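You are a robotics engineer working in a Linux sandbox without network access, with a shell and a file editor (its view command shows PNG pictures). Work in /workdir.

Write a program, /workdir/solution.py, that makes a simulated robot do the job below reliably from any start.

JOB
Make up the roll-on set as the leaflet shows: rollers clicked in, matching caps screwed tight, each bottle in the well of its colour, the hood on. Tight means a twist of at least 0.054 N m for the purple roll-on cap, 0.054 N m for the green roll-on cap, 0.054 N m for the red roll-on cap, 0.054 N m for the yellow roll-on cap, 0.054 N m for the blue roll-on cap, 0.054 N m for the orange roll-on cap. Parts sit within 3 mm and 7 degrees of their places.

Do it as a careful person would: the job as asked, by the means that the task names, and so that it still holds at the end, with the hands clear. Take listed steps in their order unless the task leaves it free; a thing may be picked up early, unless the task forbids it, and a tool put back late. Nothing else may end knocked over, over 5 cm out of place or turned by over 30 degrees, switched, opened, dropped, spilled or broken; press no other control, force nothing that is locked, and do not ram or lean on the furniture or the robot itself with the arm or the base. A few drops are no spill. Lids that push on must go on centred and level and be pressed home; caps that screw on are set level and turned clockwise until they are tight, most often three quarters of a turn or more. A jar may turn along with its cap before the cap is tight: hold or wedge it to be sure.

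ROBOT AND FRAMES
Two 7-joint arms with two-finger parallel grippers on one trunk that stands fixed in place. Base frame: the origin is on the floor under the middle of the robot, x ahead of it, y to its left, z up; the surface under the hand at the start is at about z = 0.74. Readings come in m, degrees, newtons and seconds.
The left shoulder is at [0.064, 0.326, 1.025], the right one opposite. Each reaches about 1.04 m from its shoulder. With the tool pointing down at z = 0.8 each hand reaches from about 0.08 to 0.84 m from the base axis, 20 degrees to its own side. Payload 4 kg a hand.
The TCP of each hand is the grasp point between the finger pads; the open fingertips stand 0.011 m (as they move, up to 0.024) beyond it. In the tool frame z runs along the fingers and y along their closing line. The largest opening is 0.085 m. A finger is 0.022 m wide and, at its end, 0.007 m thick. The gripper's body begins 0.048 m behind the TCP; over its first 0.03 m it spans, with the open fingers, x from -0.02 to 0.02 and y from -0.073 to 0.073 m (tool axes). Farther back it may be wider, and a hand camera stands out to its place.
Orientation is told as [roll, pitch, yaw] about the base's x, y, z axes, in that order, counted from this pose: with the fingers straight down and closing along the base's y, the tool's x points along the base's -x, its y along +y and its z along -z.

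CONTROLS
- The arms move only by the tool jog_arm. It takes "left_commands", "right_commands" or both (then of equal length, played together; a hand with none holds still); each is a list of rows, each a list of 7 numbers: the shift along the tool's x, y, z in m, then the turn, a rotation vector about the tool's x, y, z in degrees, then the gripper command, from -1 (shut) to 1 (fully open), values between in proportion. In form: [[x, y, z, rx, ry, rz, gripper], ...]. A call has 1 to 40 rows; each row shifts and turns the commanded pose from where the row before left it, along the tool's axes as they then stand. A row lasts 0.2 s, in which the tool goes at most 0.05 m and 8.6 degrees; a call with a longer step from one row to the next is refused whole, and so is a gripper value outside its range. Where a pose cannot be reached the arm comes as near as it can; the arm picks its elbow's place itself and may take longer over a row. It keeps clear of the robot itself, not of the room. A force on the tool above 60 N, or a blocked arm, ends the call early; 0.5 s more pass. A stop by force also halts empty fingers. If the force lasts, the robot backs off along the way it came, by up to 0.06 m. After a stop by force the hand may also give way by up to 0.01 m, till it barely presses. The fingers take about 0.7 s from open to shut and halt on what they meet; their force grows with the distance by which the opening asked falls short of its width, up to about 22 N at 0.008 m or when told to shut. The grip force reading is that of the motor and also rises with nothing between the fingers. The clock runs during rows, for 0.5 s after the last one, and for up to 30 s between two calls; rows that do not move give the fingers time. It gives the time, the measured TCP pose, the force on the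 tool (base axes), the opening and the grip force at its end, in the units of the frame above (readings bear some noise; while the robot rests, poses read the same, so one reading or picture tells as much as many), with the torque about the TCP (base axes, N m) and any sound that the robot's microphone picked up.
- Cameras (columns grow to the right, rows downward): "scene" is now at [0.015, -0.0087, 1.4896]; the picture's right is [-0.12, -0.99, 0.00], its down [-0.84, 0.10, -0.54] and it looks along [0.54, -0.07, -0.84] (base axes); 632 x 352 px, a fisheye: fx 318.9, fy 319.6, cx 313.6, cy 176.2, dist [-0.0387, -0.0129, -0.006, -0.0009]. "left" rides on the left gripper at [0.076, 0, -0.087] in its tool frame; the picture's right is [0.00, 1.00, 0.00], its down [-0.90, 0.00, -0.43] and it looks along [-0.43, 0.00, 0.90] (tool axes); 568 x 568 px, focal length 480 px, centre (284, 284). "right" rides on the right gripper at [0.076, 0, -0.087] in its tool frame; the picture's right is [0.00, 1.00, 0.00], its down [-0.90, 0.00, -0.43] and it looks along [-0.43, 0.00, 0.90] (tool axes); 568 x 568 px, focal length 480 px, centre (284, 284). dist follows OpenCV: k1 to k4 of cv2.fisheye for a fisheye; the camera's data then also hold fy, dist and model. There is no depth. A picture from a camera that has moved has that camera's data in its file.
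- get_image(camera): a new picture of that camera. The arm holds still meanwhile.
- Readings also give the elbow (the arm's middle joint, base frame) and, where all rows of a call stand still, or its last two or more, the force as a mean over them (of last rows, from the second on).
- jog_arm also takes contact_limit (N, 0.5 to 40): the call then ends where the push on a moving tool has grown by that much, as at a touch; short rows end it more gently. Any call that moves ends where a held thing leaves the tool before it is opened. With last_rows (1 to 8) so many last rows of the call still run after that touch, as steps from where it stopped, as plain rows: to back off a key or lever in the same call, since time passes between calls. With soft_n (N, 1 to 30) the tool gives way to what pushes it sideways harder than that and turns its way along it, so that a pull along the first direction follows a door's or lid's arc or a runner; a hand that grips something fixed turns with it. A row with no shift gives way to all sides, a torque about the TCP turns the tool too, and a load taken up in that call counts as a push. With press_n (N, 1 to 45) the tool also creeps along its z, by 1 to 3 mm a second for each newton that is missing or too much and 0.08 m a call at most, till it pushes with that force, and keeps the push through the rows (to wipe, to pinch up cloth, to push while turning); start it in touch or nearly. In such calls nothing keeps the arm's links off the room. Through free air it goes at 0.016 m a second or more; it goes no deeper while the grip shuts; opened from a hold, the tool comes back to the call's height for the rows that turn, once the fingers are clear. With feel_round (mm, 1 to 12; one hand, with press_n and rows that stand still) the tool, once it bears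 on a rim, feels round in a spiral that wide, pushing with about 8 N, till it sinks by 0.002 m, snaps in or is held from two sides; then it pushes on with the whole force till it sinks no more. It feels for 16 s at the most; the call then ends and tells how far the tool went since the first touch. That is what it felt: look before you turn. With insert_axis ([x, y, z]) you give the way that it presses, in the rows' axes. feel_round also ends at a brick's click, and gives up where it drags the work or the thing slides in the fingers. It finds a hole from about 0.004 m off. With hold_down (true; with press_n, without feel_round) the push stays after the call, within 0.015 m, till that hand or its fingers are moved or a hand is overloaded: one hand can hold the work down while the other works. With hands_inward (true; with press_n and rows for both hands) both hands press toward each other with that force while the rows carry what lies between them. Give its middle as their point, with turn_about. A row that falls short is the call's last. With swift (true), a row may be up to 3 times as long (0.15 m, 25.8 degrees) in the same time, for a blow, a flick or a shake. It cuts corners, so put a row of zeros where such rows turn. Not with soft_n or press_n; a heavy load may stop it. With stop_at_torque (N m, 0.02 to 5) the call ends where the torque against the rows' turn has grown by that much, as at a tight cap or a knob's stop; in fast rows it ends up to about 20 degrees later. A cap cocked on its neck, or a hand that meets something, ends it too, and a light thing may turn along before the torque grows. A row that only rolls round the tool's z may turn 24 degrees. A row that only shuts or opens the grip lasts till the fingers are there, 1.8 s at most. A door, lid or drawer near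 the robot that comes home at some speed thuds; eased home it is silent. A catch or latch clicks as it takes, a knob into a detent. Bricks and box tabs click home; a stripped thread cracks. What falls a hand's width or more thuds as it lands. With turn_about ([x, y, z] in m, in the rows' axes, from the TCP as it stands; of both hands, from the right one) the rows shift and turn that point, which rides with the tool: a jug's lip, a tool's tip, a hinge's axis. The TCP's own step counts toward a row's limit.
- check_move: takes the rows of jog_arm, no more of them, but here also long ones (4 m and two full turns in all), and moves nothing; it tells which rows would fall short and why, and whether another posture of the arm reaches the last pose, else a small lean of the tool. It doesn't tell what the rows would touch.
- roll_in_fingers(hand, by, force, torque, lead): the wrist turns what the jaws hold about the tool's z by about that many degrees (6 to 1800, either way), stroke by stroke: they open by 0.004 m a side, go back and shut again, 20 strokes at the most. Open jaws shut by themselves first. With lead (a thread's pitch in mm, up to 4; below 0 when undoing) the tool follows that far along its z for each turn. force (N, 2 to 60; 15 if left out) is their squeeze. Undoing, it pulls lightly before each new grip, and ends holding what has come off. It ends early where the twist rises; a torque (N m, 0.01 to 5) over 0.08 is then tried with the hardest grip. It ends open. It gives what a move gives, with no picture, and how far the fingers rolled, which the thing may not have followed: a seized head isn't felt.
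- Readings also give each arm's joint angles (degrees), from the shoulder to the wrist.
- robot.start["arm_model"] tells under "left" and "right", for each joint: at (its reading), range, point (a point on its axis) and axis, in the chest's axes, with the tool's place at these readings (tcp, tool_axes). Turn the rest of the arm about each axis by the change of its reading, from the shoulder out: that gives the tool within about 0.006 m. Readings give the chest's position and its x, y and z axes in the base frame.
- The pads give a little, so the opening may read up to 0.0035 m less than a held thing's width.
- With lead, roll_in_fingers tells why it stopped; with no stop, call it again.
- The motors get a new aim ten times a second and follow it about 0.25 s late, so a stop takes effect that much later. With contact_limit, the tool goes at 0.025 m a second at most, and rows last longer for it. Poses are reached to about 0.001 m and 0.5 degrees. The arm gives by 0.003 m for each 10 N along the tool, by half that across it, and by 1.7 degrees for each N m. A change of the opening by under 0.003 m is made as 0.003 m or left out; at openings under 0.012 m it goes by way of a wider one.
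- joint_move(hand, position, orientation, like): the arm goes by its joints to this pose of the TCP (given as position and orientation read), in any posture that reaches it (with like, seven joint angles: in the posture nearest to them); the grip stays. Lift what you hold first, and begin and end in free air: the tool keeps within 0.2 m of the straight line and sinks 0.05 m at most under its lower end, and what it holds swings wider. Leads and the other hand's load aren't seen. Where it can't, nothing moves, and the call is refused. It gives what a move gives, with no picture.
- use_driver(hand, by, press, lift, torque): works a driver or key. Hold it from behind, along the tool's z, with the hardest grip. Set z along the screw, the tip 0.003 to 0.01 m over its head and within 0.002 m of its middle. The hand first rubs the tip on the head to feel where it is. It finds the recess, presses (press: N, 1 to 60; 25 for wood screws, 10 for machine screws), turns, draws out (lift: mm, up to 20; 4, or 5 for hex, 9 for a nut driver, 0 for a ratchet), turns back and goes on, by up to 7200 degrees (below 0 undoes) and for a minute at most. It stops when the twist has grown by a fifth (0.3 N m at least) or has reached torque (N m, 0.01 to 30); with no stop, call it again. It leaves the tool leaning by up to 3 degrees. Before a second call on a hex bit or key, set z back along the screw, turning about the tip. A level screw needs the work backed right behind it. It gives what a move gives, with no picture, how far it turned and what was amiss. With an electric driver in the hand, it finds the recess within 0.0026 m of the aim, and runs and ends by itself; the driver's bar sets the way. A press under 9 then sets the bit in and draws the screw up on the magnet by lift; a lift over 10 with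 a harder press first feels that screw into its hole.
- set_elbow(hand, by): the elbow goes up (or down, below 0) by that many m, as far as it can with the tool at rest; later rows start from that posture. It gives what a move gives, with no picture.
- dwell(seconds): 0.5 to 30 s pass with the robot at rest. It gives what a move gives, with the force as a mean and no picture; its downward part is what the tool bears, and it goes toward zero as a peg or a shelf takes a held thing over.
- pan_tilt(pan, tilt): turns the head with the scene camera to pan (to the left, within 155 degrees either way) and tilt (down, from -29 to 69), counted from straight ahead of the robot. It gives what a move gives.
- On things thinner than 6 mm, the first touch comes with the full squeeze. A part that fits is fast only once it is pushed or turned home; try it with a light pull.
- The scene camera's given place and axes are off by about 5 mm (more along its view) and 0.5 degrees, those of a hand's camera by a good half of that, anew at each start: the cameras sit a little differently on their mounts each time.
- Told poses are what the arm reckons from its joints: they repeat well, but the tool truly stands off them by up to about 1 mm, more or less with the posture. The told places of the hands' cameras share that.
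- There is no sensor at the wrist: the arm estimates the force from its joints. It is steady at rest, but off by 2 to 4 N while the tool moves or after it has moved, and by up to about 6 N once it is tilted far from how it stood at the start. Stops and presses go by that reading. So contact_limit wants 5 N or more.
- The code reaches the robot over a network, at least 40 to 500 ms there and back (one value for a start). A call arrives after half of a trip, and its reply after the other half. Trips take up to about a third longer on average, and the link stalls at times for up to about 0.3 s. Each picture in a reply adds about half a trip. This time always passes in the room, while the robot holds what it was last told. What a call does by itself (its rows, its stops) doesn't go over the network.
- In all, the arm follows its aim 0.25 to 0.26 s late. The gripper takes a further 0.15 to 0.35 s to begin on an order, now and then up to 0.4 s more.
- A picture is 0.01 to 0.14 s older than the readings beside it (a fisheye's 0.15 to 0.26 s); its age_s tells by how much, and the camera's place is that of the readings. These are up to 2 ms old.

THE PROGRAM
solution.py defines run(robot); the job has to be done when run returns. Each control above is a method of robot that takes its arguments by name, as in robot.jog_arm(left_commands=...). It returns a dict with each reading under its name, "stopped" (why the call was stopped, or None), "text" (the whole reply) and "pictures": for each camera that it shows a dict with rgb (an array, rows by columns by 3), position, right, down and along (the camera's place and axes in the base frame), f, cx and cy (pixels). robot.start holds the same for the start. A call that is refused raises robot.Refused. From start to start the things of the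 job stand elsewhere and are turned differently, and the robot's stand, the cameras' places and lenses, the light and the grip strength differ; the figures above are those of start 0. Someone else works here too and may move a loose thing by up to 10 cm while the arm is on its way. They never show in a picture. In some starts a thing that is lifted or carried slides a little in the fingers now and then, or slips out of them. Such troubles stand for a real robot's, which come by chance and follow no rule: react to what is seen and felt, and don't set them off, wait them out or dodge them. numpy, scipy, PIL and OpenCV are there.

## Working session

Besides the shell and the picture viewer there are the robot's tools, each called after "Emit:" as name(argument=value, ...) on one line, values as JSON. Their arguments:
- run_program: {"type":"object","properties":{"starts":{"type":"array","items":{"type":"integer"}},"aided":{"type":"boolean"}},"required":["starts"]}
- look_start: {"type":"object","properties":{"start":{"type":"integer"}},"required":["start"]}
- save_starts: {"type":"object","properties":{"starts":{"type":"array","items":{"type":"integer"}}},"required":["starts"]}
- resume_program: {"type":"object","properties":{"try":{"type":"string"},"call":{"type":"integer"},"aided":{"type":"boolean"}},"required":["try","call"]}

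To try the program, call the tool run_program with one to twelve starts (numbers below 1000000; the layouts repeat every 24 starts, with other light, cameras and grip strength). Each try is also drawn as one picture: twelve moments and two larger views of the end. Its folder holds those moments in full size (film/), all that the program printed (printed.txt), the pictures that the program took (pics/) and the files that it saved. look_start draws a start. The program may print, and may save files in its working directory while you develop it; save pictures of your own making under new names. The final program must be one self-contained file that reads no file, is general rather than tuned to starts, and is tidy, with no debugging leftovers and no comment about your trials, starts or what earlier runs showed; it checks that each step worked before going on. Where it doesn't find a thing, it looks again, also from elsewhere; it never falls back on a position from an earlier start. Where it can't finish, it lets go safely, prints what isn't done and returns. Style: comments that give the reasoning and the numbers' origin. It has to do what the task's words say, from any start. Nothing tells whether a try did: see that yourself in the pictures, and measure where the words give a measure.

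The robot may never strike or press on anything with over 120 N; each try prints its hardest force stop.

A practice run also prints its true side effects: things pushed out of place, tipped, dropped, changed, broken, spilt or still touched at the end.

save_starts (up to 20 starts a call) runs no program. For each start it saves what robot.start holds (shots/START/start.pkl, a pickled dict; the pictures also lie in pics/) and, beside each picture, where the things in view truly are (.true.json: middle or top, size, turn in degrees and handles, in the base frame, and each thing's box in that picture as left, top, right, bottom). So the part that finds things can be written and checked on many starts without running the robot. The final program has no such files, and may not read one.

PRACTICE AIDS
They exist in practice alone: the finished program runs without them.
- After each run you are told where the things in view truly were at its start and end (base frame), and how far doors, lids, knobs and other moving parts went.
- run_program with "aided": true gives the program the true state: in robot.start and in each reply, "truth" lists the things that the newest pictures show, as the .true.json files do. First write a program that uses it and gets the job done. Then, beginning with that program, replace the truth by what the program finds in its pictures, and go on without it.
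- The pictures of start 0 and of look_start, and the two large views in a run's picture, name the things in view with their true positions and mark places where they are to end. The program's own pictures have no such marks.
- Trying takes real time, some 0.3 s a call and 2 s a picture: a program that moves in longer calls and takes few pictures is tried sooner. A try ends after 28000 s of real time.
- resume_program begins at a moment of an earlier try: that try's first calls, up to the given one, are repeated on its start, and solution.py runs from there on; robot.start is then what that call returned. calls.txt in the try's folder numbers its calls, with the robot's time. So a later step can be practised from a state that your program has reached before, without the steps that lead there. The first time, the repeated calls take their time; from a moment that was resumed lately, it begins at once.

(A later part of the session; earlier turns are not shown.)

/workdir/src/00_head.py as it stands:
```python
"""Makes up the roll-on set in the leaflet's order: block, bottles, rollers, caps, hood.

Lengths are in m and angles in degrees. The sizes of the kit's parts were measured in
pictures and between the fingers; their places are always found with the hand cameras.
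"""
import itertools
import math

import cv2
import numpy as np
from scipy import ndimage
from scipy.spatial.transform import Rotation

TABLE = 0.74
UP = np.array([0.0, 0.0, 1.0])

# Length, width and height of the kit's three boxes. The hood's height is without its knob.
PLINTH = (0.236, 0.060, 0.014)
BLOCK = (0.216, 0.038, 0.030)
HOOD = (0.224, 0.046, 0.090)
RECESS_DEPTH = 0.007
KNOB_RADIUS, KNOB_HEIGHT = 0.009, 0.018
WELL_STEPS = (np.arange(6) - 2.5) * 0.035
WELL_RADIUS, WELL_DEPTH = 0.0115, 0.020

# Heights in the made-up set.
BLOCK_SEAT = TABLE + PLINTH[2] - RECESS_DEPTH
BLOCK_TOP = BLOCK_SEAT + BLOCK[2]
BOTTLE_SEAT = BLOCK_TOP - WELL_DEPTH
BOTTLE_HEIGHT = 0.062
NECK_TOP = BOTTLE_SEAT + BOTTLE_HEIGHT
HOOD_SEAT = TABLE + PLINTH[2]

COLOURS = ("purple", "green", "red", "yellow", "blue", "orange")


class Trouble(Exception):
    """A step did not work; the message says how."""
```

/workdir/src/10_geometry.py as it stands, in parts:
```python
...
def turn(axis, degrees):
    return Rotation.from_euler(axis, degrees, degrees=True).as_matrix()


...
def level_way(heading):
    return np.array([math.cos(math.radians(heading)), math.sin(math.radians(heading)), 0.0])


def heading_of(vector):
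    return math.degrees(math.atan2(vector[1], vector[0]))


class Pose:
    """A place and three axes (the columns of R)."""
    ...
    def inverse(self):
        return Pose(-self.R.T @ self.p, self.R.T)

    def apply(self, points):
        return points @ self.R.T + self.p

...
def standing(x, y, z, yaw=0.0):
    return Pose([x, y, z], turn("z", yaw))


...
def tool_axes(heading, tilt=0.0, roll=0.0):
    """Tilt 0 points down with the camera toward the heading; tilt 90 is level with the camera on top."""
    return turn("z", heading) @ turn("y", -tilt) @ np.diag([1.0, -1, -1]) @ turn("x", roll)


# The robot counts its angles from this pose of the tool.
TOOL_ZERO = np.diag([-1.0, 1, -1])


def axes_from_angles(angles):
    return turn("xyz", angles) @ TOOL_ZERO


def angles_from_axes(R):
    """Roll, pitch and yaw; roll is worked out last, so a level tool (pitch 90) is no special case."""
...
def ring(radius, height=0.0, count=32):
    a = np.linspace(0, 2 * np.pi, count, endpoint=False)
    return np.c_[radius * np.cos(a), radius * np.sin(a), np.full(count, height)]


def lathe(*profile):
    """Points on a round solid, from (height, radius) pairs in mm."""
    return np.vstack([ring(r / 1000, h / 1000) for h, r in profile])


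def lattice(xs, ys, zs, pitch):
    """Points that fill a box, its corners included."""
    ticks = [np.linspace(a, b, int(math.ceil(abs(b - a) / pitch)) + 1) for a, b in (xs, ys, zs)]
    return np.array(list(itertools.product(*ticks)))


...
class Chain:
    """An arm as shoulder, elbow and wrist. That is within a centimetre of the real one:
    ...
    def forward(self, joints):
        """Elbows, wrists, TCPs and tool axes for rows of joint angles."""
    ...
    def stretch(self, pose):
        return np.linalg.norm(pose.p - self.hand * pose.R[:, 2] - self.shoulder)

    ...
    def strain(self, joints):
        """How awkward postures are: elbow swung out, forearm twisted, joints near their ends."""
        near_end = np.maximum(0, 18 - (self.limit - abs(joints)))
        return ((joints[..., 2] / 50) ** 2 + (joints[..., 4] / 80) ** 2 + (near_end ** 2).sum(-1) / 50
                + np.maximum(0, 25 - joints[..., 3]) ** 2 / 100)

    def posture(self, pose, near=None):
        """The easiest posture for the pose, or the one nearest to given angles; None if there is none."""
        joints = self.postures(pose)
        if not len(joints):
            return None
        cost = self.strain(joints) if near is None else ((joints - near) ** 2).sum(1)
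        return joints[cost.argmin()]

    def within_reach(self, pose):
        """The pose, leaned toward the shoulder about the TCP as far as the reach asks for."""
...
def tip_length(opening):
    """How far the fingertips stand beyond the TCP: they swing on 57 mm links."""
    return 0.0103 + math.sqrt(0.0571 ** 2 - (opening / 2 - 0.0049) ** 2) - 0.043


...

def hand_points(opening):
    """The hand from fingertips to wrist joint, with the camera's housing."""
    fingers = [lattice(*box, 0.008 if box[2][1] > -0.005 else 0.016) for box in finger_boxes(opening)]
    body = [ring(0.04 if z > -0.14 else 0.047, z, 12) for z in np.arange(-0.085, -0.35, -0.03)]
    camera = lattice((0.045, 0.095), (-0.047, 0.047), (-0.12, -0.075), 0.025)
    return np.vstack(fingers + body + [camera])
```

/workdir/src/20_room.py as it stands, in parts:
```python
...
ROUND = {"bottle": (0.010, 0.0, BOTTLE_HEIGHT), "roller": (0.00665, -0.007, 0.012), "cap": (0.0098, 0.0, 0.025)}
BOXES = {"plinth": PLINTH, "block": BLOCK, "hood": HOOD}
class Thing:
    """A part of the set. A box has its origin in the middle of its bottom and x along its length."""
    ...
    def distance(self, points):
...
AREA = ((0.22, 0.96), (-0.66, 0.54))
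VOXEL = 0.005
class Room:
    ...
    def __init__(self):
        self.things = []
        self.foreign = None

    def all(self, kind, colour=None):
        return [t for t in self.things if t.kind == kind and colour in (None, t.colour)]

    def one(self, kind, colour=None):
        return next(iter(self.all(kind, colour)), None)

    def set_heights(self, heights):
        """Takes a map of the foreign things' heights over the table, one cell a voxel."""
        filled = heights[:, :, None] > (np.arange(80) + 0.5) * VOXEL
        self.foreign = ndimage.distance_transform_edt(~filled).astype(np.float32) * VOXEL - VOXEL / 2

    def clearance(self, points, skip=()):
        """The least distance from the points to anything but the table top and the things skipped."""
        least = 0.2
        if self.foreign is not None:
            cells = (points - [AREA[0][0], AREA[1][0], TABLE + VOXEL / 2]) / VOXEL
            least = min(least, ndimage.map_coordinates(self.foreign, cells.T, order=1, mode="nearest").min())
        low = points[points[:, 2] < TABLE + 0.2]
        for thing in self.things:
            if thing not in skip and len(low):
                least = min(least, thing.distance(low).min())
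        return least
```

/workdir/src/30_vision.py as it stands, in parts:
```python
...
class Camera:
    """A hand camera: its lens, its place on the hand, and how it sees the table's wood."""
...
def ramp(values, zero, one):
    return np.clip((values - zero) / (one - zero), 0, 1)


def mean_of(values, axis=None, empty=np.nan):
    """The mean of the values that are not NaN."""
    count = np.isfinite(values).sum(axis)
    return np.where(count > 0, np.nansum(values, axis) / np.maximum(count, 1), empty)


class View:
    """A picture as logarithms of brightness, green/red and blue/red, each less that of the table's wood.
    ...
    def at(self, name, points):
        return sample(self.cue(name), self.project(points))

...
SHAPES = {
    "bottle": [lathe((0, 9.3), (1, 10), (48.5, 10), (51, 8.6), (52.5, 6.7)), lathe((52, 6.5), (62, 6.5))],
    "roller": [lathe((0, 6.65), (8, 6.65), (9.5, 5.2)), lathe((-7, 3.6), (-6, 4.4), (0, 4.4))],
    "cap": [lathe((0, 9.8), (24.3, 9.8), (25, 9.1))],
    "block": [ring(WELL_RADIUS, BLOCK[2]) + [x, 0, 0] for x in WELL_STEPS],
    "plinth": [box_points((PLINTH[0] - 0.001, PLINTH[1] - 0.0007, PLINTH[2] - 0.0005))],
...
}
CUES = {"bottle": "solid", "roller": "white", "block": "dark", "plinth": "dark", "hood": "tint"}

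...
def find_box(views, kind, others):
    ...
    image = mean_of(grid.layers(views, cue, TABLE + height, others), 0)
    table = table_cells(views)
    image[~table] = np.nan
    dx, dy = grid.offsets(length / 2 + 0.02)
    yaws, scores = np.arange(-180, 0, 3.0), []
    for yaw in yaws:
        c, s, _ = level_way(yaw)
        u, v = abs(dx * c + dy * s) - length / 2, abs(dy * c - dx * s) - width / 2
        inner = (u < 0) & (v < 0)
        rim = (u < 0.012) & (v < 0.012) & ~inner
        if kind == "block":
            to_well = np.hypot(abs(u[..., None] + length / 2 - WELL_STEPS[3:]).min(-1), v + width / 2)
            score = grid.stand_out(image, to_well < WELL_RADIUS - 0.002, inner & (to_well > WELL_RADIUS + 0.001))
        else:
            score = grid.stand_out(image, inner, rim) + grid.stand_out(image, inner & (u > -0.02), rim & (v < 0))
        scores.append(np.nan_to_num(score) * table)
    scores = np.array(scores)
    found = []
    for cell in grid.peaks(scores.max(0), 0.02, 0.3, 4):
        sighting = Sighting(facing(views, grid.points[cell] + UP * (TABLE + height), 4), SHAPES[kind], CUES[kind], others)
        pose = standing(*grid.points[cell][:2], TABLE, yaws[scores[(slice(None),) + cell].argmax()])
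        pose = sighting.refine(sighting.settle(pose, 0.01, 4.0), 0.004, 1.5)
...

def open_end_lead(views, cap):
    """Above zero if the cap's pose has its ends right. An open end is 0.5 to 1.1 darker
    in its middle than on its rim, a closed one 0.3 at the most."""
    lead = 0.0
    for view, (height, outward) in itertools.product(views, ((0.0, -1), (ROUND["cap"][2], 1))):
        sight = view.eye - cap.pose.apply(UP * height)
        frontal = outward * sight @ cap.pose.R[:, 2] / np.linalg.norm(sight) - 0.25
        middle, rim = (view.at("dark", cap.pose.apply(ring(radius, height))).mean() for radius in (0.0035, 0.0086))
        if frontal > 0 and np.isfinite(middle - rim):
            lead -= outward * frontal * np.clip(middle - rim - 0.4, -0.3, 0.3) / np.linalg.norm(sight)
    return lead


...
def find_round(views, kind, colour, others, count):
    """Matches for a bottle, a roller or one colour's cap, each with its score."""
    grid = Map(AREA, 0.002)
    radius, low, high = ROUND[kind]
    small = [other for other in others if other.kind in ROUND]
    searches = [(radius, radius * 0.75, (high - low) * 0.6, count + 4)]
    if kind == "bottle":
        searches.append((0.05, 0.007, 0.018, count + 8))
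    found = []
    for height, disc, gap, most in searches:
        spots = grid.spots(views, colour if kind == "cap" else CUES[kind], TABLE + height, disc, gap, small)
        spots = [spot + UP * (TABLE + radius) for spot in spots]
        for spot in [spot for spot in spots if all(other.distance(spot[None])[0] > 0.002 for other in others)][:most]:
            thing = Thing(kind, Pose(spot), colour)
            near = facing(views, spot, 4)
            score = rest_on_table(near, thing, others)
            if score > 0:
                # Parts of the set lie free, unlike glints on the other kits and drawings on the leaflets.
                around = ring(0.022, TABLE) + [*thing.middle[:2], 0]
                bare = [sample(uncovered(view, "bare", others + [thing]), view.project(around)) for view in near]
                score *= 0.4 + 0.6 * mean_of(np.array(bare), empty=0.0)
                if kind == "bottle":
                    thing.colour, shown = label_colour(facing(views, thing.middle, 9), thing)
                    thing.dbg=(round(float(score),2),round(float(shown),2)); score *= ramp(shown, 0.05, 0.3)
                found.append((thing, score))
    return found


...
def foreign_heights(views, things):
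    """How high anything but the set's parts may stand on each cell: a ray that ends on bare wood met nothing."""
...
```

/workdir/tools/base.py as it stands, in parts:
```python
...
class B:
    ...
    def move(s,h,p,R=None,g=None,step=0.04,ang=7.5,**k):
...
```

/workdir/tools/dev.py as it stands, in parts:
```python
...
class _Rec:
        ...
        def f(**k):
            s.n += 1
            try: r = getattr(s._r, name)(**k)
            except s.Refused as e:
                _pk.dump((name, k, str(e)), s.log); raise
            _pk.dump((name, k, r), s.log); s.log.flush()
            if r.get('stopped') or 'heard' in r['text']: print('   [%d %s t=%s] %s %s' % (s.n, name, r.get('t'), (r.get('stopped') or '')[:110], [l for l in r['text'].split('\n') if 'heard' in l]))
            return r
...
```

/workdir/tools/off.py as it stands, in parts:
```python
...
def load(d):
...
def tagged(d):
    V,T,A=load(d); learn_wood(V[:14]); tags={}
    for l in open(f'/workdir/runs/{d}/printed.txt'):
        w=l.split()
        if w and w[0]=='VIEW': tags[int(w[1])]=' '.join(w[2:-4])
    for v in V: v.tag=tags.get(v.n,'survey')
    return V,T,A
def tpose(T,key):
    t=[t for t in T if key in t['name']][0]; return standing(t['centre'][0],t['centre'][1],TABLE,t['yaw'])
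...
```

```bash
cd /workdir && python3 - <<'E'
p='src/30_vision.py'; s=open(p).read()
s=s.replace("thing.dbg=(round(float(score),2),round(float(shown),2)); score *= ramp(shown, 0.05, 0.3)","score *= ramp(shown, 0.03, 0.15)")
s=s.replace('''CUES = {''','''WELL = [ring(WELL_RADIUS, WELL_DEPTH)]
NECK = [lathe((47.5, 10), (48.5, 10), (51, 8.6), (52.5, 6.7)), SHAPES["bottle"][1]]
CUES = {''')
s=s.replace('''        inner = (u < 0) & (v < 0)
        rim = (u < 0.012) & (v < 0.012) & ~inner
''','''        inner = (u < 0) & (v < 0)
        rim = (u < 0.012) & (v < 0.012) & ~inner
        if kind == "plinth":
            # Its edge alone is still seen when the block is in it.
            inner &= (u > -0.01) | (v > -0.01)
''')
s=s.replace('''def open_end_lead''','''def read_block(views, block):
    """Turns the block's pose so that its labels are on its -y side, and gives each colour's well along its x."""
    poses = [block.pose, block.pose @ Pose([0, 0, 0], turn("z", 180))]
    votes = np.zeros((2, len(COLOURS), len(WELL_STEPS)))
    label = lattice((-0.007, 0.007), (-BLOCK[1] / 2, -BLOCK[1] / 2), (0.017, 0.023), 0.003)
    for (side, pose), view in itertools.product(enumerate(poses), views):
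        sight = view.eye - pose.apply(label[0])
        frontal = max(0, -sight @ pose.R[:, 1] / np.linalg.norm(sight) - 0.15)
        points = pose.apply(label + np.outer(WELL_STEPS, [1, 0, 0])[:, None])
        votes[side] += [mean_of(view.at(colour, points), 1, 0.0) * frontal for colour in COLOURS]
    side = votes.max(2).min(1).argmax()
    wells = votes[side].argmax(1)
    if len(set(wells)) < len(COLOURS) or votes[side].max(1).min() < 0.03:
        raise Trouble("the block's labels cannot be read")
    block.pose = poses[side]
    return dict(zip(COLOURS, WELL_STEPS[wells]))


def open_end_lead''')
open(p,'w').write(s)

p='src/20_room.py'; s=open(p).read()
s=s.replace('''        self.foreign = None

''','''        self.foreign = None
        self.table = None

''',1)
s=s.replace('''    def set_heights(self''','''    def fitted(self, kind, colour=None):
        return next((t for t in self.all(kind, colour) if t.fitted), None)

    def move_set(self, motion):
        for thing in self.things:
            if thing.fitted:
                thing.pose = motion @ thing.pose

    def on_table(self, points):
        cells = (points[:, :2] - [AREA[0][0], AREA[1][0]]) / VOXEL
        return ndimage.map_coordinates(self.table, cells.T, order=0).all()

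    def set_heights(self''')
s=s.replace('''        low = points[points[:, 2] < TABLE + 0.2]
        for thing in self.things:
            if thing not in skip and len(low):
                least = min(least, thing.distance(low).min())
        return least''','''        low = points[points[:, 2] < TABLE + 0.2]
        if len(low):
            corners = low.min(0), low.max(0)
            for thing in self.things:
                away = np.linalg.norm(thing.middle - np.clip(thing.middle, *corners))
                if thing not in skip and away - (0.04 if thing.kind in ROUND else 0.13) < least:
                    least = min(least, thing.distance(low).min())
        return least''')
open(p,'w').write(s)
E
cat > src/40_arm.py <<'E'
# ---------------------------------------------------------------- the arms

FULL_OPENING = 0.085
# Room that a travelling hand leaves around itself: the arm's simple model is off by up to 16 mm.
TRAVEL_ROOM = 0.025
# It also stays above the height of a bottle, since someone may have moved one.
TRAVEL_FLOOR = TABLE + BOTTLE_HEIGHT + 0.012


class Dropped(Trouble):
    """The thing in the fingers has left them."""


class Link:
    """The robot, its latest readings and how many snaps it has heard."""

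    def __init__(self, robot):
        self.robot = robot
        self.readings = robot.start
        self.snaps = 0

    def call(self, control, **arguments):
        try:
            reply = getattr(self.robot, control)(**arguments)
        except self.robot.Refused as refusal:
            raise Trouble(f"{control} was refused: {refusal}")
        if "left_position" in reply:
            self.readings = reply
        self.snaps += any("heard" in line and ("snap" in line or "click" in line) for line in reply["text"].split("\n"))
        return reply


class Arm:
    def __init__(self, link, room, name):
        self.link, self.room, self.name = link, room, name
        self.side = 1 if name == "left" else -1
        self.chain = Chain(link.robot.start, name)
        self.order = self.width
        # The thing in the fingers, its pose in the tool's frame, and the opening when it was taken.
        self.load = None
        self.grasp = None
        self.held_width = 0.0
        picture = link.robot.start["pictures"][name]
        told = Pose(picture["position"], np.array([picture["right"], picture["down"], picture["along"]]).T)
        mount = self.pose.inverse() @ told
        self.camera = Camera(Pose(mount.p, Rotation.from_matrix(mount.R).as_matrix()), picture)

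    def reading(self, name):
        return np.array(self.link.readings[f"{self.name}_{name}"], float)

    @property
    def pose(self):
        return Pose(self.reading("position"), axes_from_angles(self.reading("orientation")))

    @property
    def joints(self):
        return self.reading("joint angles")

    @property
    def width(self):
        return float(self.reading("width"))

    def look(self, at_load=False):
        """A view of the room, without what the load hides; or one of the load, in the frame SLIDING."""
        picture = self.link.call("get_image", camera=self.name)["pictures"][self.name]
        if at_load:
            return View(picture["rgb"], self.camera, SLIDING, self.width)
        hides = self.load and self.load.kind != "hood"
        return View(picture["rgb"], self.camera, self.pose, self.width,
                    self.grasp.apply(self.load.points()) if hides else None)

    def run_rows(self, rows, **options):
        grip = min(1.0, 2 * self.order / FULL_OPENING - 1)
        rows = [[float(v) for v in row] + [grip] for row in rows]
        for first in range(0, len(rows), 40):
            reply = self.link.call("jog_arm", **{self.name + "_commands": rows[first:first + 40]}, **options)
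            self.check_load()
            if reply["stopped"]:
                break
        return reply

    def check_load(self):
        if self.load and self.width < self.held_width - 0.004:
            thing, self.load = self.load, None
            raise Dropped(f"the {thing} slipped out of the fingers")

    def open(self, width):
        if self.load:
            self.load.pose, self.load = self.pose @ self.grasp, None
        if width != self.order:
            self.order = width
            self.run_rows([[0] * 6])

    def shut(self):
        self.order = 0.0
        self.run_rows([[0] * 6])

    def jog(self, goal, step=0.03, **options):
        """A straight move. It is counted from the measured pose, so each one takes out the last one's error.
        The row at rest on its end makes the readings fit a picture taken after it."""
        here = self.pose
        shift = here.R.T @ (goal.p - here.p)
        spin = Rotation.from_matrix(here.R.T @ goal.R).as_rotvec(degrees=True)
        count = max(1, math.ceil(max(np.linalg.norm(shift) / step, np.linalg.norm(spin) / 6)))
        rows = [[*Rotation.from_rotvec(-spin * i / count, degrees=True).apply(shift / count), *spin / count]
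                for i in range(count)]
        return self.run_rows(rows + [[0] * 6], **options)

    def shift(self, by, **options):
        return self.jog(self.pose + by, **options)

    def creep(self, goal, way=-UP):
        """Arrives within about 0.4 mm: the joints stick by 1 mm, but alike in short steps along one way."""
        for short in (0.004, 0.002, 0.0):
            self.jog(goal + -short * way)

    def feel_along(self, goal, way, distance):
        """Comes to the goal along a way, ready to stop at a touch, and creeps the last millimetres."""
        self.jog(goal + -distance * way)
        for _ in range(2):
            if not self.jog(goal + -0.006 * way, step=0.005, contact_limit=8)["stopped"]:
                break
        if np.linalg.norm(self.pose.p - goal.p) > 0.009:
            self.jog(goal + -distance * way)
            raise Trouble(f"the {self.name} hand met something")
        self.creep(goal, way)

    def skin(self):
        points = hand_points(self.width)
        return np.vstack([points, self.grasp.apply(self.load.points())]) if self.load else points

    def room_at(self, pose):
        points = pose.apply(self.skin())
        return min(points[:, 2].min() - TABLE, self.room.clearance(points, [self.load]))

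    def can_hover(self, pose, room=0.012):
        return self.chain.posture(pose) is not None and self.room_at(pose) > room

    def leg_is_clear(self, first, last, skin):
        """Whether turning all joints evenly from one posture to another keeps clear and near the straight line."""
        share = np.linspace(0, 1, int(abs(last - first).max() / 3) + 2)[:, None]
        elbow, wrist, tcp, axes = self.chain.forward(first + share * (last - first))
        off_line = tcp - (tcp[0] + share * (tcp[-1] - tcp[0]))
        if np.linalg.norm(off_line, axis=1).max() > 0.12 or tcp[:, 2].min() < min(tcp[0, 2], tcp[-1, 2]) - 0.03:
            return False
        points = (skin @ axes.transpose(0, 2, 1) + tcp[:, None]).reshape(-1, 3)
        return points[:, 2].min() > TRAVEL_FLOOR and self.room.clearance(points, [self.load]) > TRAVEL_ROOM

    def route(self, start, goal, height):
        """Poses and postures from above the start to above the goal, or None if the way is not clear."""
        ends = [self.chain.within_reach(pose + UP * max(0, height - pose.p[2])) for pose in (start, goal)]
        easy = self.chain.posture(goal)
        first, last = self.chain.posture(ends[0], self.joints), self.chain.posture(ends[1], easy)
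        if first is None or last is None:
            return None
        skin = self.skin()
        for count in (1, 2, 3, 5):
            stations = [(ends[0], first)]
            for share in np.arange(1, count + 1) / count:
                pose, joints = ends[1], last
                if share < 1:
                    # Turn as the joints would, but keep the TCP on the straight line.
                    between = first + share * (last - first)
                    pose = self.chain.within_reach(
                        Pose(ends[0].p + share * (ends[1].p - ends[0].p), self.chain.forward(between)[3][0]))
                    joints = self.chain.posture(pose, between)
                if joints is None or not self.leg_is_clear(stations[-1][1], joints, skin):
                    break
                stations.append((pose, joints))
            else:
                return stations
        return None

    def travel(self, goal):
        """Up, across and down. As low as is clear, so that a part which slips has not far to fall."""
        start = self.pose
        for height in TABLE + np.array([0.11, 0.14, 0.17, 0.2, 0.24, 0.28, 0.34]):
            stations = self.route(start, goal, height)
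            if stations:
                break
        else:
            raise Trouble(f"no clear way for the {self.name} hand")
        if height > start.p[2] + 0.002:
            self.jog(stations[0][0])
        for pose, joints in stations[1:]:
            self.link.call("joint_move", hand=self.name, position=[float(v) for v in pose.p],
                           orientation=angles_from_axes(pose.R), like=[float(v) for v in joints])
            self.check_load()
        self.jog(goal)
        if np.linalg.norm(self.pose.p - goal.p) > 0.008:
            raise Trouble(f"the {self.name} hand did not arrive")

    def step_over(self, goal):
        """A short move that keeps the posture: straight if that is clear, else as little higher as it takes."""
        start = self.pose
        least = min(0.008, self.room_at(start), self.room_at(goal)) - 0.001
        for height in min(start.p[2], goal.p[2]) + np.arange(0, 0.15, 0.015):
            first, last = (pose + UP * max(0, height - pose.p[2]) for pose in (start, goal))
            if all(self.room_at(Pose(p, goal.R)) > least for p in np.linspace(first.p, last.p, 12)):
                break
        else:
            raise Trouble(f"no clear way for the {self.name} hand")
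        for pose in (first, last):
            if min(np.linalg.norm(pose.p - end.p) for end in (start, goal)) > 0.001:
                self.jog(self.chain.within_reach(pose))
        self.jog(goal)

    def viewpoint(self, target, heading, tilt, distance):
        """The pose that has the target in the middle of the picture. At a tilt of 25 the camera looks straight down."""
        axes = tool_axes(heading, tilt)
        return Pose(target - axes @ self.camera.mount.apply(UP * distance), axes)

    def view_of(self, target, choices):
        """A view of the target from the first (heading, tilt, distance) that is free and within reach, or None."""
        for choice in choices:
            pose = self.viewpoint(target, *choice)
            if self.can_hover(pose, 0.02):
                self.travel(pose)
                return self.look()
        return None

    def view_pair(self, goal, across, apart=0.07):
        """Two views of what lies at the fingers in the goal pose, from a hand's width before it and from
        either side. They give depth too, and they share the arm's small errors with the move that follows."""
        for lift, middle in itertools.product((0.01, 0.03, 0.06, 0.09, 0.13), (0.0, -0.5, 0.5)):
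            hover = goal + (UP * lift - goal.R[:, 2] * 0.075)
            poses = [self.chain.within_reach(hover + across * apart * (middle + share)) for share in (-0.5, 0.5)]
            if all(self.can_hover(pose) for pose in poses):
                self.travel(poses[0])
                views = [self.look()]
                self.step_over(poses[1])
                return views + [self.look()]
        raise Trouble(f"the {self.name} hand has no room to look")

    def park(self):
        """High up on its own side, out of the other arm's way and out of its pictures."""
        rest = Pose([0.33, self.side * 0.47, TABLE + 0.3], tool_axes(self.side * 20, 15))
        if np.linalg.norm(self.pose.p - rest.p) > 0.02:
            self.travel(rest)


E
cat > src/50_plan.py <<'E'
# ---------------------------------------------------------------- grips

# For each kind: its width between the pads, the opening that goes round it, and two heights along its
# own z: the fingertips stay above the first, so that the part can go in, and the pads hold the second.
GRIPS = {"block": (BLOCK[1], 0.054, 0.014, 0.022), "bottle": (0.020, 0.030, 0.028, 0.038),
         "roller": (0.0133, 0.024, 0.0005, 0.004), "cap": (0.0196, 0.030, 0.003, 0.0125),
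         "hood": (2 * KNOB_RADIUS, 0.032, HOOD[2] + 0.003, HOOD[2] + 0.013)}
# The arm stands off its told height by up to 1 mm.
TABLE_GAP = 0.0015


def grip_pose(thing, turned, tilt, roll):
    """The tool's pose for a grip, or None if the pads would hold too little.
    Turned is counted from the axis of a lying part and from the length of the block."""
    width, opening, lowest, held = GRIPS[thing.kind]
    heading = turned + (heading_of(thing.pose.R[:, 2]) if thing.lies else thing.pose.yaw if thing.kind in BOXES else 0)
    axes, way, tip = tool_axes(heading, tilt, roll), level_way(heading), tip_length(width)
    centre = thing.pose.apply(UP * held)
    if thing.pose.R[2, 2] > 0.5:
        floor = thing.pose.p[2] + lowest
    else:
        floor = thing.pose.apply(thing.points())[:, 2].min() + TABLE_GAP
    side = opening / 2 + 0.007
    corner = (lattice((-0.011, 0.011), (-side, side), (tip, tip), 1.0) @ axes[2]).min()
    tcp = centre - axes[:, 2] * (centre[2] + corner - floor) / axes[2, 2]
    # The stretch of a level line through the held place that the pads cover.
    along = np.arange(-0.04, 0.04, 0.0005)
    line = (centre + np.outer(along, way) - tcp) @ axes
    covered = along[(abs(line[:, 0]) <= 0.011) & (line[:, 2] < tip - 0.001)]
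    if len(covered) < 12:
        return None
    tcp = tcp - way * covered.mean()
    if thing.lies:
        tcp = tcp + thing.pose.R[:, 2] * max(0, lowest - held + np.ptp(covered) / 2)
    return Pose(tcp, axes)


def grip_choices(thing):
    """(turned, tilt, roll) and how little each is liked. A lying part is best taken leaning toward its top:
    when it is set upright, the hand then points a little down and clears the table."""
    if thing.lies:
        for turned, lean, roll in itertools.product((0, 180), (-40, -30, -20, -12, -5, 0, 10, 20, 30), (0, 5, -5, 9, -9)):
            yield (turned, lean if turned == 0 else -lean, roll), ((lean + 12) / 12) ** 2 + (roll / 3) ** 2
    elif thing.kind == "block":
        for turned, tilt in itertools.product((0, 180), range(-40, 41, 10)):
            yield (turned, tilt, 0), (tilt / 15) ** 2
    else:
        for turned, tilt in itertools.product(range(0, 360, 15), range(0, 61, 10)):
            yield (turned, tilt, 0), (tilt / 15) ** 2


def as_held(thing, tool):
    """The thing's pose in the tool's frame. A round part is spun so that its y is the closing line."""
    grasp = tool.inverse() @ thing.pose
    return grasp @ Pose([0, 0, 0], turn("z", heading_of(grasp.R[1]) - 90)) if thing.kind in ROUND else grasp


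def pose_cost(arm, pose, opening, skip, backs=(0.0,)):
    """How awkward and how tight a pose is, also when drawn back along the fingers; infinite if it cannot be."""
    joints = arm.chain.posture(pose)
    if joints is None:
        return math.inf
    hand = hand_points(opening)
    heights = pose.apply(hand)[:, 2] - TABLE
    if heights.min() < 0 or heights[hand[:, 2] < -0.045].min() < 0.012:
        return math.inf
    room = arm.room.clearance(np.vstack([pose.apply(hand - UP * back) for back in backs]), skip)
    if room < 0.0005:
        return math.inf
    stretched = max(0, arm.chain.stretch(pose) - arm.chain.reach + 0.02)
    return arm.chain.strain(joints) / 2 + (max(0, 0.008 - room) / 0.002) ** 2 + (stretched / 0.007) ** 2


class Plan:
    """Which arm takes a thing with which grip, and the pose in which it is to end."""

    def __init__(self, arm, grip, goal):
        self.arm, self.grip, self.goal = arm, grip, goal


def plan_move(arms, thing, goals, skip=(), shake=0.0):
    """The best way to take a thing and bring it to one of the goals, or None.
    Shake adds chance to the costs, so that a step which has failed is not done in the same way again."""
    opening = GRIPS[thing.kind][1]
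    chance = np.random.default_rng(round(shake * 100))
    picks = []
    for (grip, dislike), arm in itertools.product(grip_choices(thing), arms):
        tool = grip_pose(thing, *grip)
        if tool is not None:
            cost = dislike + pose_cost(arm, tool, opening, [thing], (0.0, 0.025, 0.06)) + shake * chance.random()
            picks.append((cost, arm, grip, as_held(thing, tool)))
    spins = [Pose([0, 0, 0], turn("z", a)) for a in (range(0, 360, 10) if thing.kind in ROUND else [0])]
    goals = [goal @ spin for goal in goals for spin in spins]
    best, least, endings = None, math.inf, {}
    for cost, arm, grip, grasp in sorted(picks, key=lambda pick: pick[0]):
        if cost >= least:
            break
        key = (arm, *np.round(grasp.R, 3).ravel())
        if key not in endings:
            tools = [goal @ grasp.inverse() for goal in goals]
            endings[key] = [pose_cost(arm, tool, opening, [thing, *skip]) + (tool.R[2, 1] / 0.15) ** 2
                            + shake * chance.random() for tool in tools]
        if cost + min(endings[key], default=math.inf) < least:
            best, least = Plan(arm, grip, goals[np.argmin(endings[key])]), cost + min(endings[key])
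    return best


def level_pose(arm, point, tilt, short, opening, skip):
    """The best pose for a level hand whose TCP stops short of a point, and its cost."""
    poses = [Pose(point - level_way(heading) * short, tool_axes(heading, tilt)) for heading in range(-90, 91, 5)]
    costs = [pose_cost(arm, pose, opening, skip) for pose in poses]
    return poses[np.argmin(costs)], min(costs)


E
python3 - <<'E'
p='/workdir/src/10_geometry.py'; s=open(p).read()
s=s.replace('''def hand_points(opening):
    """The hand from fingertips to wrist joint, with the camera's housing."""
''','''@functools.lru_cache(64)
def hand_points(opening):
    """The hand from fingertips to wrist joint, with the camera's housing."""
''')
s=s.replace('''def axes_from_angles''','''# A frame for the tool in which its closing line is upright: what slides between the pads moves level in it.
SLIDING = Pose([0, 0, 0], turn("x", 90))


def axes_from_angles''').replace('''TOOL_ZERO = np.diag([-1.0, 1, -1])


# A frame''','''TOOL_ZERO = np.diag([-1.0, 1, -1])
# A frame''')
open(p,'w').write(s)
p='/workdir/src/00_head.py'; s=open(p).read()
s=s.replace("import itertools","import functools\nimport itertools"); open(p,'w').write(s)
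E
cat > /tmp/t3.py <<'E'
exec(open('/workdir/tools/off.py').read())
for d in sys.argv[1:]:
    t0=time.time(); V,T,A=tagged(d); S=V[:14]; arms=list(A.values()); room=arms[0].room; things=room.things
    things+=[Thing(k,tpose(T,k)) for k in BOXES]
    for col in COLOURS: things.append(max(find_round(S,'cap',col,things,1),key=lambda f:f[1])[0])
    for col in COLOURS: things.append(Thing('bottle',tpose([t for t in T if 'bottle' in t['name']],col),col))
    things+=[t for t,c in sorted(find_round(S,'roller',None,things,6),key=lambda f:-f[1])[:6]]
    room.set_heights(foreign_heights(S,things)); pl=room.one('plinth'); b=room.one('block')
    def show(th,p):
        return '%s:%s'%(str(th)[:8],'NONE(%.2f,%.2f,h%.0f)'%(*th.middle[:2],heading_of(th.pose.R[:,2])) if p is None else '%s%s>%.0f'%(p.arm.name[0],list(p.grip),heading_of((p.goal@as_held(th,grip_pose(th,*p.grip)).inverse()).R@[1,0,1])))
    g=pl.pose+UP*0.007; print(d,show(b,plan_move(arms,b,[g],[pl]))); b.pose=g; print('  ',end='')
    for th,s in zip(room.all('bottle'),WELL_STEPS):
        g=Pose(b.pose.apply(np.array([s,0,0.01]))); print(show(th,plan_move(arms,th,[g])),end=' '); th.pose=g
    for kind,h in (('roller',0.062),('cap',0.0575)):
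        print('\n  ',end='')
        for th,bo in zip(room.all(kind),room.all('bottle')):
            g=bo.pose+UP*h; print(show(th,plan_move(arms,th,[g],[bo]+[t for t in room.all('roller') if np.linalg.norm(t.pose.p-g.p)<0.01])),end=' '); th.pose=g
    print('\n   hold',[[('%.0f'%heading_of(p.R[:,2]),round(float(c),1)) for p,c in (level_pose(a,bo.pose.p+UP*0.037,82,0.012,0.028,[bo,room.one('cap',bo.colour),b]+room.all('roller')) for a in arms)] for bo in room.all('bottle')[::5]])
    h=room.one('hood'); print('  ',show(h,plan_move(arms,h,[pl.pose+UP*0.014,(pl.pose+UP*0.014)@standing(0,0,0,180)])),'%.0fs'%(time.time()-t0))
E
export OMP_NUM_THREADS=1 OPENBLAS_NUM_THREADS=1; python3 /tmp/t3.py 016_start{0,1,3} 015_start{2,4,5} > /tmp/o1 2>&1 & python3 /tmp/t3.py 016_start{6,7,9,11} 015_start{8,10} > /tmp/o2 2>&1; wait; cat /tmp/o1 /tmp/o2 | tr -d "' " | sed 's/roller://g;s/bottle//g'
```

```text
016_start0block:l[0,0,0]>-80
purpleb:l[0,0,0]>-170greenbo:l[195,0,0]>-100redbott:l[0,0,0]>-90yellowb:l[0,0,0]>-90bluebot:l[0,0,0]>-90orangeb:l[0,0,0]>-90
r[0,0,-5]>-30r[0,-5,0]>10NONE(0.78,-0.24,h-95)r[0,-5,0]>10r[180,20,0]>10r[0,0,0]>50
purplec:l[0,-12,0]>-40greenca:l[180,12,0]>-80redcap:l[180,40,0]>-80yellowc:r[180,30,0]>100bluecap:r[180,30,0]>100orangec:l[0,-12,5]>39
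hold[[(-50,0.2),(0,7.9)],[(20,8.1),(90,0.4)]]
hood:l[75,10,0]>-533s
016_start1block:r[0,0,0]>-92
purpleb:r[45,10,0]>30greenbo:r[45,10,0]>60redbott:r[30,20,0]>60yellowb:r[0,0,0]>-110bluebot:r[45,20,0]>110orangeb:r[45,30,0]>110
r[0,-5,0]>-40r[0,-12,0]>-0r[0,-12,0]>-0r[0,-12,0]>-0r[0,-12,0]>-0r[0,-12,0]>20
purplec:r[0,-12,0]>-40greenca:r[0,-30,0]>90redcap:r[0,-30,0]>90yellowc:r[180,30,0]>90bluecap:r[0,-20,0]>90orangec:NONE(0.81,0.12,h-43)
hold[[(-65,0.3),(-15,9.0)],[(10,8.7),(60,0.4)]]
hood:l[60,20,0]>-3229s
016_start3block:r[0,0,0]>-79
purpleb:l[0,0,0]>180greenbo:l[0,0,0]>-90redbott:l[0,0,0]>-90yellowb:l[345,10,0]>-80bluebot:r[0,0,0]>-90orangeb:r[0,0,0]>-90
NONE(0.76,-0.28,h-54)r[0,-12,0]>10r[0,-12,-5]>11r[0,-12,0]>10r[0,-12,0]>10r[0,-12,0]>40
purplec:r[180,12,0]>-50greenca:r[0,-30,0]>100redcap:r[0,-30,0]>100yellowc:r[0,-30,0]>100bluecap:r[180,20,0]>100orangec:r[0,-12,0]>90
hold[[(-50,0.1),(-50,0.3)],[(20,9.2),(90,0.3)]]
hood:r[105,10,0]>2632s
015_start2block:r[0,10,0]>-90
purpleb:l[0,0,0]>180greenbo:l[15,0,0]>-110redbott:l[0,0,0]>-100yellowb:l[0,10,0]>-90bluebot:l[0,10,0]>-80orangeb:r[45,10,0]>80
r[0,-12,0]>-40r[180,12,0]>-0r[0,-5,0]>-0r[0,-5,0]>-0r[0,-5,0]>-0r[0,-12,0]>30
purplec:r[0,-12,0]>-40greenca:l[180,12,0]>-90redcap:r[0,-12,0]>-0yellowc:r[180,12,0]>-0bluecap:r[180,30,0]>90orangec:r[0,-12,0]>50
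hold[[(-60,0.3),(-10,8.0)],[(10,8.0),(60,0.4)]]
hood:r[120,10,0]>3030s
015_start4block:r[0,0,0]>-88
purpleb:l[15,0,0]>180greenbo:l[0,0,0]>-90redbott:l[0,0,0]>-100yellowb:l[15,0,0]>-90bluebot:l[345,10,0]>-90orangeb:r[0,0,0]>-100
NONE(0.77,-0.29,h21)r[0,-12,0]>-0r[0,-12,0]>-0r[0,-12,-5]>1r[180,30,0]>-0r[0,0,-5]>40
purplec:l[0,-12,0]>-40greenca:NONE(0.74,0.09,h-128)redcap:r[0,-30,0]>90yellowc:r[180,30,0]>90bluecap:r[0,-20,0]>90orangec:r[0,-12,0]>100
hold[[(-60,0.2),(-55,1.4)],[(15,9.1),(85,0.4)]]
hood:r[105,10,0]>1729s
015_start5block:r[0,0,0]>-90
purpleb:l[15,0,0]>-170greenbo:l[0,0,0]>-110redbott:l[0,0,0]>-100yellowb:l[0,0,0]>-100bluebot:l[0,0,0]>-100orangeb:l[0,0,0]>-100
l[0,-12,0]>-40l[0,-5,0]>-0r[180,12,0]>-0r[180,12,0]>-0r[0,-5,0]>-0r[0,0,0]>40
purplec:l[0,-12,0]>-40greenca:l[0,-12,0]>-90redcap:NONE(0.76,0.20,h-13)yellowc:r[0,-30,0]>90bluecap:r[0,-20,0]>90orangec:l[180,12,5]>38
hold[[(-60,0.3),(-10,8.0)],[(10,8.0),(60,0.3)]]
hood:r[120,10,0]>3028s
016_start6block:r[180,10,0]>89
purpleb:l[345,20,0]>-20greenbo:r[45,10,0]>60redbott:r[45,10,0]>60yellowb:r[45,30,0]>100bluebot:r[60,10,0]>60orangeb:r[0,0,0]>-110
r[0,-12,0]>-30r[0,-5,0]>-0r[0,-5,-9]>1r[0,-5,0]>-0r[0,-12,0]>-0r[0,-12,0]>20
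purplec:r[0,-12,0]>-40greenca:r[0,-30,0]>90redcap:l[0,-40,0]>-90yellowc:r[0,-5,0]>-0bluecap:r[180,20,0]>90orangec:r[0,-5,-5]>40
hold[[(-65,0.3),(-10,9.1)],[(10,8.3),(85,0.4)]]
hood:r[105,20,0]>1429s
016_start7block:l[0,0,0]>-90
purpleb:l[0,0,0]>-170greenbo:r[0,0,0]>-100redbott:l[45,0,0]>-110yellowb:l[0,0,0]>-110bluebot:l[15,0,0]>-100orangeb:l[0,0,0]>-110
r[0,0,5]>-30r[0,-5,0]>-0l[180,12,0]>0NONE(0.76,-0.07,h5)r[0,0,0]>-120NONE(0.73,-0.53,h81)
purplec:r[0,-20,0]>-40greenca:l[0,-12,0]>-90redcap:l[0,-12,0]>-0yellowc:r[0,-30,0]>90bluecap:r[0,-20,0]>90orangec:l[0,-12,0]>40
hold[[(-60,0.3),(-10,8.0)],[(10,8.0),(60,0.3)]]
hood:l[60,10,0]>-3026s
016_start9block:r[0,0,0]>-87
purpleb:r[0,0,0]>180greenbo:l[345,10,0]>-90redbott:l[345,10,0]>-90yellowb:r[0,0,0]>-100bluebot:r[30,10,0]>120orangeb:r[15,10,0]>120
NONE(0.75,-0.32,h17)r[180,20,0]>0NONE(0.73,-0.37,h-5)r[180,20,0]>-0r[0,-5,-9]>91r[0,-12,0]>100
purplec:r[0,0,9]>-60greenca:r[0,-30,0]>90redcap:r[0,-20,5]>9yellowc:r[180,30,0]>90bluecap:r[180,20,0]>90orangec:r[180,20,0]>100
hold[[(-60,0.1),(-60,0.3)],[(-90,inf),(90,0.3)]]
hood:r[0,0,0]>-8731s
016_start11block:r[0,-10,0]>-93
purpleb:r[0,0,0]>180greenbo:r[0,0,0]>-110redbott:r[0,0,0]>-110yellowb:r[45,20,0]>110bluebot:r[0,0,0]>-110orangeb:r[30,20,0]>110
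r[0,-12,0]>-50r[0,-12,0]>-0r[0,0,0]>-0r[0,-12,0]>0r[0,-12,0]>-0r[0,-12,0]>20
purplec:r[180,12,0]>-40greenca:l[180,12,0]>-90redcap:l[0,-12,0]>-0yellowc:r[0,-30,0]>90bluecap:r[180,20,0]>90orangec:l[0,-5,0]>-0
hold[[(-65,0.2),(-50,7.2)],[(10,9.0),(60,0.5)]]
hood:r[105,10,0]>1230s
015_start8block:r[180,10,0]>84
purpleb:l[0,0,0]>-170greenbo:l[0,0,0]>-110redbott:l[0,0,0]>-110yellowb:l[0,0,0]>-110bluebot:r[45,10,0]>60orangeb:l[0,10,0]>-90
NONE(0.78,-0.16,h-17)l[0,-12,0]>-10r[0,-20,0]>-0r[180,12,0]>-10r[0,-12,0]>-10r[0,-12,0]>20
purplec:l[0,-12,0]>-40greenca:l[180,12,0]>-100redcap:l[0,-12,0]>-0yellowc:r[180,30,0]>80bluecap:r[180,20,0]>80orangec:r[0,-12,0]>40
hold[[(-90,0.4),(-15,9.2)],[(5,8.2),(55,0.2)]]
hood:r[120,20,0]>2431s
015_start10block:r[180,10,0]>90
purpleb:l[345,10,0]>-30greenbo:l[0,0,0]>-100redbott:l[0,0,0]>-100yellowb:r[0,0,0]>-110bluebot:r[0,0,0]>-100orangeb:r[15,0,0]>-110
l[0,-12,0]>-30r[180,12,0]>-0r[0,-5,0]>-0r[0,-5,0]>-0r[0,-5,0]>-0r[0,0,0]>40
purplec:l[0,-12,0]>-40greenca:l[0,-12,0]>-90redcap:l[0,-12,0]>-0yellowc:r[180,30,0]>90bluecap:r[180,20,0]>90orangec:r[0,0,-5]>100
hold[[(-60,0.2),(-50,4.6)],[(10,8.1),(60,0.5)]]
hood:r[105,10,0]>1533s
```

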